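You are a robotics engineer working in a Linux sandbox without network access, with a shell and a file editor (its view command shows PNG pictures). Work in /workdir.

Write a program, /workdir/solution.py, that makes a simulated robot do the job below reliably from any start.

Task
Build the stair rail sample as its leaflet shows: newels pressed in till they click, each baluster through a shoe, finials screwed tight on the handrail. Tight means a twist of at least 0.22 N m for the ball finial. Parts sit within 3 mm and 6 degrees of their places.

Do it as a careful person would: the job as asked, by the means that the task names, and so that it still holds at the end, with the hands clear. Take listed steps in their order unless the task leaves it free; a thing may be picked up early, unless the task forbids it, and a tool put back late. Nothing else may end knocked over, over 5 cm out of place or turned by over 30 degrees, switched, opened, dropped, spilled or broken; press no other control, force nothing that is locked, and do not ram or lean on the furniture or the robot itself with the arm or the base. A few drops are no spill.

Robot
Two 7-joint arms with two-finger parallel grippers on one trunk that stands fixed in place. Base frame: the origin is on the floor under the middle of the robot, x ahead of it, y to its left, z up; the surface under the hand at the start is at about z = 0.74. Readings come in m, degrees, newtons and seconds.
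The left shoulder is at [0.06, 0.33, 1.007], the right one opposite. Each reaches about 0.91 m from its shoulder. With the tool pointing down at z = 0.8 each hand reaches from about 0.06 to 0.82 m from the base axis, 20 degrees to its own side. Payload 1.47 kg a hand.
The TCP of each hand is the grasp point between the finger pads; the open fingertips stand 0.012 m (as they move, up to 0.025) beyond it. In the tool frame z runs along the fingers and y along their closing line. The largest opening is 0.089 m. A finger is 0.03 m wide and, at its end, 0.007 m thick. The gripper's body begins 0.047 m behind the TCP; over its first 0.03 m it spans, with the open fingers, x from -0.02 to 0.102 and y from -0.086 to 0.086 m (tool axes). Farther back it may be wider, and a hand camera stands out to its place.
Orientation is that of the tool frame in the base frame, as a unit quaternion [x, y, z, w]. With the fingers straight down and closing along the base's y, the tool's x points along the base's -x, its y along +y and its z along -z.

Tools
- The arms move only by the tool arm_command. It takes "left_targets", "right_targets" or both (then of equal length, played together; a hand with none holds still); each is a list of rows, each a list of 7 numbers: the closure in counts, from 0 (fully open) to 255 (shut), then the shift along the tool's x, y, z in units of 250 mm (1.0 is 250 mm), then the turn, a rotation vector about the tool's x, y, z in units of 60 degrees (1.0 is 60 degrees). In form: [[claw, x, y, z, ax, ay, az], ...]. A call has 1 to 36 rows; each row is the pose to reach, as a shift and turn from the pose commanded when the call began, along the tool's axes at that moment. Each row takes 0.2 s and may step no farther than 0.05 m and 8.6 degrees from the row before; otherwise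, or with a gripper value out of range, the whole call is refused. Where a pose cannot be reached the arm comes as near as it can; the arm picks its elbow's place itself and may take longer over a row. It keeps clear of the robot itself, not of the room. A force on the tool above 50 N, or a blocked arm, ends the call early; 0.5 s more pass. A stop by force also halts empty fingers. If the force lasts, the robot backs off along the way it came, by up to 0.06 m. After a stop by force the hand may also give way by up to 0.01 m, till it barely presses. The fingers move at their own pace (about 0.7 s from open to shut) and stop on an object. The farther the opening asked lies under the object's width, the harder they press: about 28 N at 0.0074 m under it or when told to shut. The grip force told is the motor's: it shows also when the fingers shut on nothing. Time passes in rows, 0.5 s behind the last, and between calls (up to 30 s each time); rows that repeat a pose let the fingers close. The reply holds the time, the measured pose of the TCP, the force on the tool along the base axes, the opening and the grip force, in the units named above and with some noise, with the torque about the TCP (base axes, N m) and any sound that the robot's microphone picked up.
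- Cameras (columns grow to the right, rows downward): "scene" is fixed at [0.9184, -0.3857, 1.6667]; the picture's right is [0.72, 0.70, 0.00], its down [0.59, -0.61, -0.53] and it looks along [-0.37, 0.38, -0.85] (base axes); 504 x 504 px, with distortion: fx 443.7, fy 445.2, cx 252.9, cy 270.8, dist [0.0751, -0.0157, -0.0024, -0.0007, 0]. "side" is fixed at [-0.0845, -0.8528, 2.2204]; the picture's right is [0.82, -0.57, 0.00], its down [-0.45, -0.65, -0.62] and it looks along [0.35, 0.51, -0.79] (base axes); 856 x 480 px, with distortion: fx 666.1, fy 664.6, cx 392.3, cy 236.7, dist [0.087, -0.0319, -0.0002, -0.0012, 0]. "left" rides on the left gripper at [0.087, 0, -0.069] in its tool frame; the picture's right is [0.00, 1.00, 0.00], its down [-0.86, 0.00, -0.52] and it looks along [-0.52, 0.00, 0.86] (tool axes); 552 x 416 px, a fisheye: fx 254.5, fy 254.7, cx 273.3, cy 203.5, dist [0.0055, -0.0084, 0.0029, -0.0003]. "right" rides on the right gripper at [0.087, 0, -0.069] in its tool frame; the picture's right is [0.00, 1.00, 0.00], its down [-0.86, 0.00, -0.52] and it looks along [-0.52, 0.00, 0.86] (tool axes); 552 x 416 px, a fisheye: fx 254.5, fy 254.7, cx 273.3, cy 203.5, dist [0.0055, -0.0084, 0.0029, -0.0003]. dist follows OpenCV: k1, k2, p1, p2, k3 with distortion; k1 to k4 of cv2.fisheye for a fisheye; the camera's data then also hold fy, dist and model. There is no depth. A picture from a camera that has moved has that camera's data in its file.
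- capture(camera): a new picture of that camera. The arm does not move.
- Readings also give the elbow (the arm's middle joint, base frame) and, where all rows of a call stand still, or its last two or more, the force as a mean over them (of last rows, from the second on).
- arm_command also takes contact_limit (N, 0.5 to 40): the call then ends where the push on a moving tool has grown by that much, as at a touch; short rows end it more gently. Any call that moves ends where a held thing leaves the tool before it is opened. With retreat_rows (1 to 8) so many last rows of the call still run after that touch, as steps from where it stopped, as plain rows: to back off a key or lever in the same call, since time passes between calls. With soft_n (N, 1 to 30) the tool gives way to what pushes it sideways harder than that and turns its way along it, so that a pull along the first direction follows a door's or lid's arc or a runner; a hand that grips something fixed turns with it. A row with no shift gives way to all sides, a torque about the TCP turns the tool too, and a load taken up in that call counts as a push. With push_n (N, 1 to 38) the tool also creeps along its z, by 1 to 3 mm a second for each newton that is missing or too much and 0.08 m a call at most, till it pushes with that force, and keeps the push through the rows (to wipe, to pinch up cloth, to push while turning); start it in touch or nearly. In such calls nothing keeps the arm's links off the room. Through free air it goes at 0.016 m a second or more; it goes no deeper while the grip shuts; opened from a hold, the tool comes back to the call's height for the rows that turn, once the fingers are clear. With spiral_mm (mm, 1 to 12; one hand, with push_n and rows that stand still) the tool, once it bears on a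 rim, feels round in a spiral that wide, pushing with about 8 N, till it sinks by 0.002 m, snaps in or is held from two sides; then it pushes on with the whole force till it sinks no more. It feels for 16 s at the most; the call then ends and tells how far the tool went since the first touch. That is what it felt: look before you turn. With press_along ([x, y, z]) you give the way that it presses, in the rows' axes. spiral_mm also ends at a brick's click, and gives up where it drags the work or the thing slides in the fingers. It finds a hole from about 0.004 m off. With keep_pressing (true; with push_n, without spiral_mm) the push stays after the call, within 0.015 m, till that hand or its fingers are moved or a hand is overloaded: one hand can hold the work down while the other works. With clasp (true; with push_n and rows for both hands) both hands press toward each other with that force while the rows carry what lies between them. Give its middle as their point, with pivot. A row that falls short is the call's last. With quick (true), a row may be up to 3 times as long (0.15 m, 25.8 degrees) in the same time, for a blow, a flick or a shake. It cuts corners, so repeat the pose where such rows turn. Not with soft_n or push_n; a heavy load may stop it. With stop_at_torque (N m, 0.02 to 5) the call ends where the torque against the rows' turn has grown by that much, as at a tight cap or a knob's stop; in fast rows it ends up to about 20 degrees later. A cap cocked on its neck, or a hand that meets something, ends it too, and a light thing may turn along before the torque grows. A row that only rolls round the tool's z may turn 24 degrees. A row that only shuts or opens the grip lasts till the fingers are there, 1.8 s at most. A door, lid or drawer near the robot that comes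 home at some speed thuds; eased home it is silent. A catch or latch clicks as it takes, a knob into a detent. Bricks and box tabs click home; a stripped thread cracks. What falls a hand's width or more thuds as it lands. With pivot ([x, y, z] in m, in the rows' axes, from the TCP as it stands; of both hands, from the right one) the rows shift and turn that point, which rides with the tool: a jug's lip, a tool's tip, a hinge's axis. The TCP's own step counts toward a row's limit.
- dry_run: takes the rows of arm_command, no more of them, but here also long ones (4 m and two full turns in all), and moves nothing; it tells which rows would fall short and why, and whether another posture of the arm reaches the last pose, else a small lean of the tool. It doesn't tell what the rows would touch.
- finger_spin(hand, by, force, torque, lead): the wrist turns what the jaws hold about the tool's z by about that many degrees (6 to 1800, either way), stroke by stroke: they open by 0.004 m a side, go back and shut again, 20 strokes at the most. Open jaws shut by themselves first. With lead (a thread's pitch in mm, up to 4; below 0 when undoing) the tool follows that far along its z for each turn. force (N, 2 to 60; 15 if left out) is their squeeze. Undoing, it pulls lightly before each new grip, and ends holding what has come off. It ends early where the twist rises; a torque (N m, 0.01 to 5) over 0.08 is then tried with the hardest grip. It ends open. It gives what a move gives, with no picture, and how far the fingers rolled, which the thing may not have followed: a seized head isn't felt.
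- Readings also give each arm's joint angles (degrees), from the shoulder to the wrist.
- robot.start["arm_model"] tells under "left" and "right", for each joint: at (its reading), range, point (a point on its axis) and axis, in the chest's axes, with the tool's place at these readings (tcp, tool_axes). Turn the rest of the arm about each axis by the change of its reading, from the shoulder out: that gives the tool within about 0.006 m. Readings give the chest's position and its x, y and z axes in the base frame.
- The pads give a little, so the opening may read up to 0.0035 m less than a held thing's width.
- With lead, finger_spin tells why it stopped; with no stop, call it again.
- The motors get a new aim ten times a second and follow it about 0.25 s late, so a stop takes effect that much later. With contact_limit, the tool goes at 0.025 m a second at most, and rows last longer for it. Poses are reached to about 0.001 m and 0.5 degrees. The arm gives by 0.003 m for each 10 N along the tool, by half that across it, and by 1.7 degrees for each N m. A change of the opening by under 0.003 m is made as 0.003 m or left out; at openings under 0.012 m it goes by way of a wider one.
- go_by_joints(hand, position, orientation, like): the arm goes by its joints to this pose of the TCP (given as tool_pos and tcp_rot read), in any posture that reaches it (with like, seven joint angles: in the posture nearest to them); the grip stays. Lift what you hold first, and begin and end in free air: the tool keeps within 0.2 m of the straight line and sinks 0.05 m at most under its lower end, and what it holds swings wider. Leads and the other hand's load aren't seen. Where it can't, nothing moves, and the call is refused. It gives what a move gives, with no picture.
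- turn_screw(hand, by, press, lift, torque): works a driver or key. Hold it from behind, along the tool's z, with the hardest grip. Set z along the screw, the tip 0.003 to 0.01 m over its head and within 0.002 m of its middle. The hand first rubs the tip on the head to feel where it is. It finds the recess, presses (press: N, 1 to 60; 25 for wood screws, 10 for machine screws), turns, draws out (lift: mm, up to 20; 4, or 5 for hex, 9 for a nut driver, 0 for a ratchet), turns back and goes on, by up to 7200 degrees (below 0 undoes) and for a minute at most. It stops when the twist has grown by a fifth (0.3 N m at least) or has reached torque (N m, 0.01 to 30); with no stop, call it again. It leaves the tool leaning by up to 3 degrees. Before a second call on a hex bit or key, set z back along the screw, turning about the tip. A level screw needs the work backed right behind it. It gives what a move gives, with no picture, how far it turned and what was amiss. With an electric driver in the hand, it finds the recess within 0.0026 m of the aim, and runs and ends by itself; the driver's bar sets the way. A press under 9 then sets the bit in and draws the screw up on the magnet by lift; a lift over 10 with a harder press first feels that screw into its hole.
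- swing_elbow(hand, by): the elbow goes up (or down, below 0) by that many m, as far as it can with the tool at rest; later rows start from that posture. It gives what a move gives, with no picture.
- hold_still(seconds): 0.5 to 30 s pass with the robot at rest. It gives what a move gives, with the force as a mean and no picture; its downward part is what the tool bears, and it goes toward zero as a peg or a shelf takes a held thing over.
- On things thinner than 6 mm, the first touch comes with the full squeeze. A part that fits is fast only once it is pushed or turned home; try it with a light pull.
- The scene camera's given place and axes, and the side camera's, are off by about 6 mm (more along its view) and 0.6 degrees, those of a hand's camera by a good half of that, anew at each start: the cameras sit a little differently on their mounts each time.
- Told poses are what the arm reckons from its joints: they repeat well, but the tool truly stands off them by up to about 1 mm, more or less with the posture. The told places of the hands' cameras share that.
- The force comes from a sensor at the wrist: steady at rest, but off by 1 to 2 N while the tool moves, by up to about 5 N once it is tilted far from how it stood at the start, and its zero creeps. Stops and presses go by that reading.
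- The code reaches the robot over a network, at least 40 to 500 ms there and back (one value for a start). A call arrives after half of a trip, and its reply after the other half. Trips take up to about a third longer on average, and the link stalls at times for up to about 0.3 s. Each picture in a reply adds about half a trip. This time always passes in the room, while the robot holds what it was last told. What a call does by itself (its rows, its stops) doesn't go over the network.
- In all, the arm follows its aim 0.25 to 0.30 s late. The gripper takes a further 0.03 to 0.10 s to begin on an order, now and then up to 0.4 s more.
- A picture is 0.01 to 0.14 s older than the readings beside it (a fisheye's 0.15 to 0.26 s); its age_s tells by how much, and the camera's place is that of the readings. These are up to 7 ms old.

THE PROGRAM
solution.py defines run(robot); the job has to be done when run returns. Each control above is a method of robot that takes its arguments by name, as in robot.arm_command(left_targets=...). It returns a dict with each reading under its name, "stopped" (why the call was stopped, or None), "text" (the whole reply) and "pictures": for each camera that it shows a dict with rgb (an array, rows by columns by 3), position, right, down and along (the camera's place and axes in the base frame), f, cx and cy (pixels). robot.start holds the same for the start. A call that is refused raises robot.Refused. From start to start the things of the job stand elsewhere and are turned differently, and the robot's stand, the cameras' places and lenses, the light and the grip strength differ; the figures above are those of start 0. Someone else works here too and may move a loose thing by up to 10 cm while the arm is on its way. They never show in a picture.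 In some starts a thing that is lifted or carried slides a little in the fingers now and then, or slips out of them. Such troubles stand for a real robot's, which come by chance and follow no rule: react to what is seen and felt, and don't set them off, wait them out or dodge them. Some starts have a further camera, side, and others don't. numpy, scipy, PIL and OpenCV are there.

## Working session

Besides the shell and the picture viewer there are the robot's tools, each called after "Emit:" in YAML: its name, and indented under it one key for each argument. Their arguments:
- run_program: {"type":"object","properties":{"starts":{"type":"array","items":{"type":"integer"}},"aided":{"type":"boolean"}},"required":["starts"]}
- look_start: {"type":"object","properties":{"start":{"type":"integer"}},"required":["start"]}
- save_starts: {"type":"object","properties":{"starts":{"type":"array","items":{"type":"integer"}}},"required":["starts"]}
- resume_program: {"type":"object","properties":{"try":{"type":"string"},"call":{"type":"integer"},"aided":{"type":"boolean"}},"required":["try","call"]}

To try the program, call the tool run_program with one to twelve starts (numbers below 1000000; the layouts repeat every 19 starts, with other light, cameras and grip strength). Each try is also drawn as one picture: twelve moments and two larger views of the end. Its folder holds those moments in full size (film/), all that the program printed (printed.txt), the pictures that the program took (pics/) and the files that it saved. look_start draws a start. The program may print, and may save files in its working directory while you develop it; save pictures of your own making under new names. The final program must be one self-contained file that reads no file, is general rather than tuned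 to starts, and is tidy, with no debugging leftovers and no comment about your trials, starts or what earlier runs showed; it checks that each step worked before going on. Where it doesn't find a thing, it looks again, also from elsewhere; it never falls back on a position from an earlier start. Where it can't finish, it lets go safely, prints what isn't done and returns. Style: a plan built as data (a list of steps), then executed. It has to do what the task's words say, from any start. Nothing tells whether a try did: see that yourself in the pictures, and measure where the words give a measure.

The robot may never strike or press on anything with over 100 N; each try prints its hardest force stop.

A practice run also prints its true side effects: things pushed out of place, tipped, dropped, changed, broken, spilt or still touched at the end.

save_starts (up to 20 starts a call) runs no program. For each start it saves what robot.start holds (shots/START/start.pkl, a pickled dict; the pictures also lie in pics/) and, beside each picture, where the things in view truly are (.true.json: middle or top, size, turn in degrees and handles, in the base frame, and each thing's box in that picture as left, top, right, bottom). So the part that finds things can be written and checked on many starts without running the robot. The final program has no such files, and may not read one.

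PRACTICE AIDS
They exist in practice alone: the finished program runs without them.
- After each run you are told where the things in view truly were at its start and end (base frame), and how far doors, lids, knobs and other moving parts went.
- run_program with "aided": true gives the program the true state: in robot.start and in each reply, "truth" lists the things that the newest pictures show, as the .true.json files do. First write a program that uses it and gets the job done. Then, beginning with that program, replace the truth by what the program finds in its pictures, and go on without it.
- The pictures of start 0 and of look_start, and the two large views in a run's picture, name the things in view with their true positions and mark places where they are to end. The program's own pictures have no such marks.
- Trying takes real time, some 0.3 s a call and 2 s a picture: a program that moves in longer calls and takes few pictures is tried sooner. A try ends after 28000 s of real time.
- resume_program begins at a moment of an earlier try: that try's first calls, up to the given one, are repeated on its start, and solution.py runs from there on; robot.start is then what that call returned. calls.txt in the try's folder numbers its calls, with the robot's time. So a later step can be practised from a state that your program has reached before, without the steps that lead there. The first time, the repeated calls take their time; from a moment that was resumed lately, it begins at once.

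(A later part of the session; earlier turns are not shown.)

```bash
cd /workdir; cat dev/cache_hook.py | cut -c1-300 | head -60; cat dev/log_hook.py dev/late_hook.py dev/lg.sh dev/t_route.py dev/mkhook.py dev/t_find.py
```

```text
CACHE={'[0.918, -0.386, 1.667][0.423, 0.1867, 1.0313]': (0, [([[0.999972, -0.007511, -0.000697, -0.002119], [0.007512, 0.999971, 0.0012, 0.002471], [0.000688, -0.001205, 0.999999, 0.003267]], [1.0814000368118286, 1.0055999755859375, 0.9133999943733215]), ([[0.999964, -0.002052, -0.008245, -0.000691]
def _cached(self):
    st=self.hands[0].robot.start
    key=str(np.round(st['pictures']['scene']['position'],3).tolist())+str(st['left_tool_pos'])
    if key not in CACHE: return _real_survey(self)
    s,cal,parts=CACHE[key]
    sh={n:x for n,x,_ in KIT}
    full=lambda m:frame(squared(np.array(m)[:,:3]),np.array(m)[:,3])
    for h,(m,c) in zip(self.hands,cal): h.mount,h.colour=full(m),np.array(c)
    self.parts+=[Part(n,sh[n],full(p)) for n,p in parts]
_real_survey=Workshop.survey; Workshop.survey=_cached
# dev only: logs every call, fit and picture
import pickle,time,traceback,re
_LOG=open('log.txt','w');_S={'n':0,'t':0,'truth':None,'shop':None}
np.set_printoptions(suppress=True,linewidth=200,precision=2)
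def log(*a): print(f"[{_S['n']} {_S['t']:.0f}s]",*a,file=_LOG,flush=True)
class _Robot:
    def __init__(s,r): s._r=r; s.start=r.start; s.Refused=r.Refused; s.pics=0
    def __getattr__(s,name):
        f=getattr(s._r,name)
        def call(**kw):
            try: r=f(**kw)
            except s.Refused as e: log('REFUSED',name,e); raise
            _S['n']+=1; _S['t']=r.get('time_s',_S['t'])
            if name=='capture':
                s.pics+=1; _S['pic']=r['pictures'][kw['camera']]; _S['truth']=r.get('truth'); return r
            if name=='hold_still' and kw['seconds']<=0.5: return r
            h=kw.get('hand') or ('left' if 'left_targets' in kw else 'right')
            opt={k:v for k,v in kw.items() if k not in('hand','left_targets','right_targets','position','orientation','like','press_along')}
            extra=[l for l in r['text'].splitlines() if not re.match(r'(time_s|left_|right_|chest|truth)',l)]
            if name=='dry_run': log(name,r['text']); return r
            rows=kw.get(h+'_targets')
            info=f"{len(rows)}r c{rows[-1][0]:.0f} d{np.array(rows[-1][1:4])*250} a{np.linalg.norm(rows[-1][4:])*60:.1f}" if rows else ''
            if name=='go_by_joints': info=f"dJ{np.abs(np.array(r[h+'_joint angles'])-kw['like']).max():.0f} J{np.round(r[h+'_joint angles']).astype(int)}"
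            log(name[:3],h[0],info,opt or '','p',np.array(r[h+'_tool_pos'])*1000,'F',r[h+'_force'],*(['M',r[h+'_wrist_torque']] if np.abs(r[h+'_wrist_torque']).max()>0.15 or name=='finger_spin' else []),'w',r[h+'_grip_width'],'STOP '+str(r['stopped']) if r['stopped'] else '',*extra)
            return r
        return call
_look=Hand.look
def _look2(self):
    v=_look(self);shop=_S['shop'];v.n=_S['n']
    pic={k:x for k,x in _S['pic'].items()}
    pic['rgb']=cv2.imencode('.png',np.asarray(pic['rgb'],np.uint8))[1]
    pickle.dump(dict(pic=pic,hand=self.name,tool=self.tool,opening=self.opening,mount=self.mount,colour=self.colour,truth=_S['truth'],joints=[h.joints for h in shop.hands],
        parts=[(p.name,p.pose,p.seat,p is self.held) for p in shop.parts]),open(f"v{_S['n']:04d}.pkl",'wb'))
    log('look',self.name[0]);return v
Hand.look=_look2
_choose=Workshop.choose
def _choose2(s,step):
    p,m,last=_choose(s,step);L=lambda T:int(round(np.degrees(lean_of(T))*np.sign(T[2,0]+1e-9)))
    log('#### choose',step.name,step.x,m.arm.name,'lean',L(m.take.tool),L(m.leave.tool),f'cost {m.cost:.1f}','' if last else 'RELAY to %s'%(m.leave.pose[:3,3]*1000));return p,m,last
Workshop.choose=_choose2
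def _truth(part,pose):
    T=[t for t in _S['truth'] or [] if part.name.split()[-1] in t['name'].split()[-1:]]
    if not T: return ''
    m=carry(pose,part.shape.middle);t=min(T,key=lambda t:np.linalg.norm(m-t['centre']))
    yaw=np.degrees(np.arctan2(pose[1,0],pose[0,0]))
    return f"vs truth {(m-t['centre'])*1000} yaw {(yaw-t['yaw']+45)%90-45:.1f} tilt {np.degrees(np.arccos(np.clip(pose[2,2],-1,1))):.1f}/{t['tilt']}"
_refit=Workshop.refit
def _refit2(self,part,views,free,*a,**k):
    before=part.pose;pose,share=_refit(self,part,views,free,*a,**k)
    log('   fit',part.name,'moved',(carry(pose,part.shape.middle)-carry(before,part.shape.middle))*1000,f'{angle_between(pose,before):.1f}deg share {share:.2f}',_truth(part,pose))
    return pose,share
Workshop.refit=_refit2
def _trace(cls,name):
    f=getattr(cls,name)
    def g(self,*a,**k):
        log('==',name,*[getattr(x,'name',x) for x in a if isinstance(x,(str,Part,Hand,Trouble))]);t=time.process_time()
        try: return f(self,*a,**k)
        except Trouble as e: log('TROUBLE in',name,e); raise
    setattr(cls,name,g)
for _n in TRACE if 'TRACE' in globals() else ('build_in','set_down','leave','press','screw','recover'):
    if hasattr(Workshop,_n): _trace(Workshop,_n)
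_init=Workshop.__init__
def _init2(self,robot): _init(self,robot); _S['shop']=self
Workshop.__init__=_init2
_run=run
def run(robot):
    try: _run(_Robot(robot))
    except Exception as e: log(traceback.format_exc()); print('EXC',repr(e))
    log('end cpu',time.process_time())
PLAN = PLAN[9:]
#!/bin/bash
# lg.sh run start from to : compact log between call numbers
awk -v a=$3 -v b=$4 '{n=substr($1,2)+0; if ($1 ~ /^\[[0-9]/ && n>=a && n<=b) print}' /workdir/runs/$1_start$2/log.txt | grep -v '\] look' | sed -E 's/ (left|right) joints allow a turn about the tool.s z of: \[[^]]*\]//; s/stopped in row ([0-9]+) \((left|right) hand\): the force on the tool changed by as much as was asked.*/touch@\1/; s/  +/ /g; s/\[ /[/g' | cut -c1-${5:-220}
# offline: a fake robot that only does kinematics, to test planning and routes
import sys;sys.path.insert(0,'/workdir/dev')
from t_close import *
class Fake:
    class Refused(Exception): pass
    def __init__(s,n):
        s.start=pickle.load(open(f'/workdir/shots/{n}/start.pkl','rb'));s.arms={h:Arm(h,s.start) for h in HANDS};s.t=0;s.legs=0;s.w={h:0.0889 for h in HANDS};s.shop=None
    def reply(s):
        r={'stopped':None,'text':''}
        for h,a in s.arms.items():
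            T=a.chain.forward(a.joints)[0][0]
            r.update({h+'_tool_pos':T[:3,3],h+'_tcp_rot':Rotation.from_matrix(T[:3,:3]).as_quat(),h+'_joint angles':np.degrees(a.joints),h+'_grip_width':s.w[h],h+'_force':[0,0,0],h+'_wrist_torque':[0,0,0]})
        return r
    def hold_still(s,seconds): s.t+=seconds+.8; return s.reply()
    def go_by_joints(s,hand,position,orientation,like):
        a=s.arms[hand];q,ok=a.chain.solve(frame(Rotation.from_quat(orientation).as_matrix(),position),np.radians(like));assert ok[0]
        P=a.chain.forward(np.linspace(a.joints,q[0],30))[0][:,:3,3];d=unit(P[-1]-P[0]);off=np.linalg.norm(np.cross(P-P[0],d),axis=1).max();sink=min(P[0,2],P[-1,2])-P[:,2].min()
        if off>0.19 or sink>0.045: print('   wide leg',round(off,2),round(sink,3))
        s.t+=1.2+np.degrees(np.abs(q[0]-a.joints).max())/60;s.legs+=1;a.joints=q[0];return s.reply()
    def arm_command(s,**k):
        h='left' if 'left_targets' in k else 'right';a=s.arms[h];rows=np.array(k[h+'_targets']);T=a.chain.forward(a.joints)[0][0]
        q=a.chain.follow(a.joints,[T@frame(Rotation.from_rotvec(r[4:]*60,degrees=True).as_matrix(),r[1:4]*.25) for r in rows])
        if q is None: print('   falls short')
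        else: a.joints=q[-1]
        s.t+=len(rows)*.2+.8;s.w[h]=0.0889*(1-rows[-1,0]/255)
        if rows[-1,0]==255:
            s.w[h]=HANDLING[CUR[0].shape].width-.001
        return s.reply()
def fake_shop(n):
    r=Fake(n);shop=Workshop(r);r.shop=shop;shop.parts=found(n);return r,shop
Hand.look=lambda s:s.wait()
Workshop.refit=lambda s,part,*a,**k:(part.pose,0.7)
Fake.finger_spin=lambda s,**k:{**s.reply(),'stopped':'tight'}
def lean(T): return int(round(np.degrees(np.arccos(np.clip(-T[2,2],-1,1)))*np.sign(T[2,0]+1e-9)))
_choose=Workshop.choose;OUT=[];CUR=[]
def choose(s,step):
    t=time.time();p,m,last=_choose(s,step);CUR[:]=[p]
    OUT.append(f"{step.name[:1]}{step.name.split()[-1][:2]}{'' if last else '*'}:{m.arm.name[0]}{lean(m.take.tool)},{lean(m.leave.tool)}({m.cost:.1f}{'' if time.time()-t<5 else ' %ds'%(time.time()-t)})");return p,m,last
Workshop.choose=choose
def rec(s,t): raise t
Workshop.recover=rec
if __name__=='__main__':
  for n in map(int,sys.argv[1:]):
    r,shop=fake_shop(n);t=time.time();shop.mark_ground();OUT.clear()
    for step in PLAN:
        try: shop.carry_out(step)
        except Trouble as e:
            print('  ',step.name,e)
            for h in shop.hands: h.held=None
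            for p in [p for p in shop.named(step.name) if p.seat is None][:1]: p.step=step;p.seat=shift(step.x*MM,0,step.z*MM);p.pose=shop.base.pose@p.seat
    print(n,'sim',round(r.t),'legs',r.legs,'cpu',round(time.time()-t),*OUT,flush=True)
# writes dev/cache_hook.py: cached survey results for starts 0..18 (dev only)
import sys;sys.path.insert(0,'/workdir/dev')
from t_close import *
out={}
for s in range(19):
    st=pickle.load(open(f'/workdir/shots/{s}/start.pkl','rb'));cal=pickle.load(open(f'/workdir/sv/cal{s}.pkl','rb'))
    key=str(np.round(st['pictures']['scene']['position'],3).tolist())+str(st['left_tool_pos'])
    out[key]=(s,[(np.round(cal[h][0],6)[:3].tolist(),np.round(cal[h][1],4).tolist()) for h in 'LR'],[(p.name,np.round(p.pose,5)[:3].tolist()) for p in found(s)])
open('/workdir/dev/cache_hook.py','w').write('CACHE='+repr(out)+'''
def _cached(self):
    st=self.hands[0].robot.start
    key=str(np.round(st['pictures']['scene']['position'],3).tolist())+str(st['left_tool_pos'])
    if key not in CACHE: return _real_survey(self)
    s,cal,parts=CACHE[key]
    sh={n:x for n,x,_ in KIT}
    full=lambda m:frame(squared(np.array(m)[:,:3]),np.array(m)[:,3])
    for h,(m,c) in zip(self.hands,cal): h.mount,h.colour=full(m),np.array(c)
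    self.parts+=[Part(n,sh[n],full(p)) for n,p in parts]
_real_survey=Workshop.survey; Workshop.survey=_cached
''')
print(len(out))
import sys;sys.path.insert(0,'/workdir/dev');sys.path.insert(0,'/workdir')
from dr import *
import S
os.chdir('/workdir')
from tr import truth
ORDER=KIT
TN={'base':'oak sample base','handrail':'oak handrail','shoe rail':'oak shoe rail','oak skirt':'oak newel skirt','white skirt':'white newel skirt','finial':'ball finial','shoe':'iron shoe'}
def yaw_of(p): return np.degrees(np.arctan2(p[1,0],p[0,0])) if abs(p[2,2])>.7 else np.degrees(np.arctan2(p[1,2],p[0,2]))
if __name__=='__main__':
  orig=Search.candidates;log=[]
  def cand(self,shape,*a,**k):
    c=orig(self,shape,*a,**k);n=[n for nm,s,n in KIT if s is shape][0];sc=[x[0] for x in c]+[0]*5
    far=[x[0] for x in c[n:] if all(np.linalg.norm(carry(x[1],shape.middle)-carry(y[1],shape.middle))>0.02 for y in c[:n])]+[0]
    log.append(f"{sc[n-1]*100:.0f}/{sc[n]*100:.0f}/{far[0]*100:.0f}".ljust(8));return c
  Search.candidates=cand
  for s in map(int,sys.argv[1:]):
    vs,cal=survey(s);T=truth(s);known=[];t0=time.time();log.clear()
    find_kit(vs,known);bad=[]
    for t in T:
        e=min([np.linalg.norm(p.middle-t['centre']) for p in known if TN.get(p.name,p.name)==t['name']]+[1])
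        if e>0.0035: bad.append((t['name'],round(e*1000)))
    print(f'{s:2d}',len(known),*log,bad,round(time.time()-t0),flush=True)
    pickle.dump([(p.name,p.pose) for p in known],open(f'sv/found{s}.pkl','wb'))
```

```bash
cd /workdir; ls runs/010_start4 | head -30; ls runs/010_start4/film; cat dev/t_close.py | head -30; cat dev/S.py dev/ed.py dev/rv.py
```

```text
calls.txt
film
film.png
log.txt
pics
printed.txt
solution.py
v0005.pkl
v0009.pkl
v0012.pkl
v0018.pkl
v0025.pkl
v0030.pkl
v0037.pkl
v0042.pkl
v0046.pkl
v0049.pkl
v0055.pkl
v0062.pkl
v0069.pkl
v0076.pkl
v0081.pkl
v0085.pkl
v0088.pkl
v0092.pkl
v0100.pkl
v0104.pkl
v0107.pkl
v0113.pkl
v0122.pkl
00_0s.png
01_24s.png
02_58s.png
03_84s.png
04_108s.png
05_163s.png
06_204s.png
07_305s.png
08_380s.png
09_485s.png
10_834s.png
11_941s.png
import sys;sys.path.insert(0,'/workdir/dev')
from dr import *
from t_find import ORDER,yaw_of
SH={n:s for n,s,_ in ORDER}
def found(s): return [Part(n,SH[n],p) for n,p in pickle.load(open(f'/workdir/sv/found{s}.pkl','rb'))]
_c={}
def close(s,name):
    if s not in _c: _c[s]=pickle.load(open(f'/workdir/sv/cal{s}.pkl','rb'))
    f=f'/workdir/runs/005_start{s}/{name}.pkl';h=load_view(f).hand[0].upper()
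    return load_view(f,*_c[s][h][:2])
def show(s,pname,names,idx=0,scale=3,crop=(600,450),gam=1,free=None,pose=None):
    P=found(s);part=[p for p in P if p.name==pname][idx];oth=[p for p in P if p is not part and p.name!='rack'];ims=[]
    vs=[close(s,n) for n in names]
    p0=part.pose if pose is None else pose
    for v in vs:
        p=fit(part.shape,p0,[v],on_table(3,3) if free is None else free,oth)
        print(pname,v.name[-12:],np.round((p[:3,3]-p0[:3,3])*1000,1),round(angle_between(p,p0),1),np.round(support(part.shape,p,[v],oth),2))
        ims.append(draw(v,[(part.shape,p)],scale,crop,oth,gam))
    return ims
# from S import * : everything in src, plus loaders for saved data
import glob,pickle,time,sys,os
for _f in sorted(glob.glob('/workdir/src/*.py')): exec(compile(open(_f).read(),_f,'exec'))
np.set_printoptions(suppress=True,linewidth=200,precision=4)
def load_view(f,mount=np.eye(4),colour=None):
    d=pickle.load(open(f,'rb')); o=np.array(d['pic']['position'])
    h=min(HANDS,key=lambda h:np.linalg.norm(o-d['cmd'][h][0]))
    v=View(d['pic'],frame(d['cmd'][h][1],d['cmd'][h][0]),d['last'][h+'_grip_width'],mount,colour); v.hand=h; v.name=f
    return v
def survey(s,fresh=False):
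    f=f'/workdir/sv/cal{s}.pkl'; out=[]
    cal=pickle.load(open(f,'rb')) if os.path.exists(f) and not fresh else {}
    for h in 'LR':
        vs=[load_view(f'/workdir/sv/{s}/{h}{k}.pkl',*cal.get(h,(np.eye(4),None))[:2]) for k in range(8)]
        if h not in cal:
            col=np.median([v.table_colour() for v in vs],0)
            for v in vs: v.balance(col)
            m,e=calibrate(vs); cal[h]=(m,col,e)
            pickle.dump(cal,open(f,'wb'))
        out+=vs
    return out,cal
def edit(p,*pairs):
    p='/workdir/'+p
    s=open(p).read()
    for a,b in pairs:
        assert s.count(a)==1,(s.count(a),a)
        s=s.replace(a,b)
    open(p,'w').write(s)
# views saved by log_hook
import sys;sys.path.insert(0,'/workdir/dev')
from dr import *
SH={n:x for n,x,_ in KIT}
def rv(run,s,n):
    d=pickle.load(open(f'/workdir/runs/{run:03d}_start{s}/v{n:04d}.pkl','rb'));pic=dict(d['pic']);pic['rgb']=cv2.imdecode(pic['rgb'],1)
    v=View(pic,d['tool'],d['opening'],d['mount'],d['colour']);v.d=d;v.parts=[];v.held=None
    for name,pose,seat,held in d['parts']:
        p=Part(name,SH[name],pose);p.seat=seat;v.parts.append(p)
        if held: v.held=p
    return v
def nums(run,s): return sorted(int(f[-8:-4]) for f in glob.glob(f'/workdir/runs/{run:03d}_start{s}/v0*.pkl')+glob.glob(f'/workdir/runs/{run:03d}_start{s}/v1*.pkl'))
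def over(v,parts=None,scale=2,box=None,gam=0.6,dots=True):
    im=cv2.resize((255*(np.clip(v.rgb[...,::-1],0,255)/255)**gam).astype(np.uint8),None,fx=scale,fy=scale,interpolation=cv2.INTER_CUBIC)
    for p in (v.parts if parts is None else parts) if dots else []:
        o=Outline(p.shape,p.pose,v,[q for q in v.parts if q is not p],3)
        for q,k in zip(o.pixels,o.kind if o.count else []): cv2.circle(im,tuple(np.round(((q+.5)*scale-.5)*4).astype(int)),4,COL[k],-1,cv2.LINE_AA,2)
    if box: x0,y0,x1,y1=[int(k*scale) for k in box];im=im[y0:y1,x0:x1]
    return im
if __name__=='__main__':
    # rv.py scale box|- dots run:start:n ...
    sc=float(sys.argv[1]);box=None if sys.argv[2]=='-' else tuple(map(int,sys.argv[2].split(',')));ims=[]
    for a in sys.argv[4:]:
        v=rv(*map(int,a.split(':')))
        for dots in {'0':[False],'1':[True],'2':[False,True]}[sys.argv[3]]:
            im=np.ascontiguousarray(over(v,None,sc,box,dots=dots));cv2.putText(im,a,(3,14),0,0.5,(0,0,255),1);ims.append(im)
    sheet(ims,max(1,min(len(ims),1900//ims[0].shape[1])))
```

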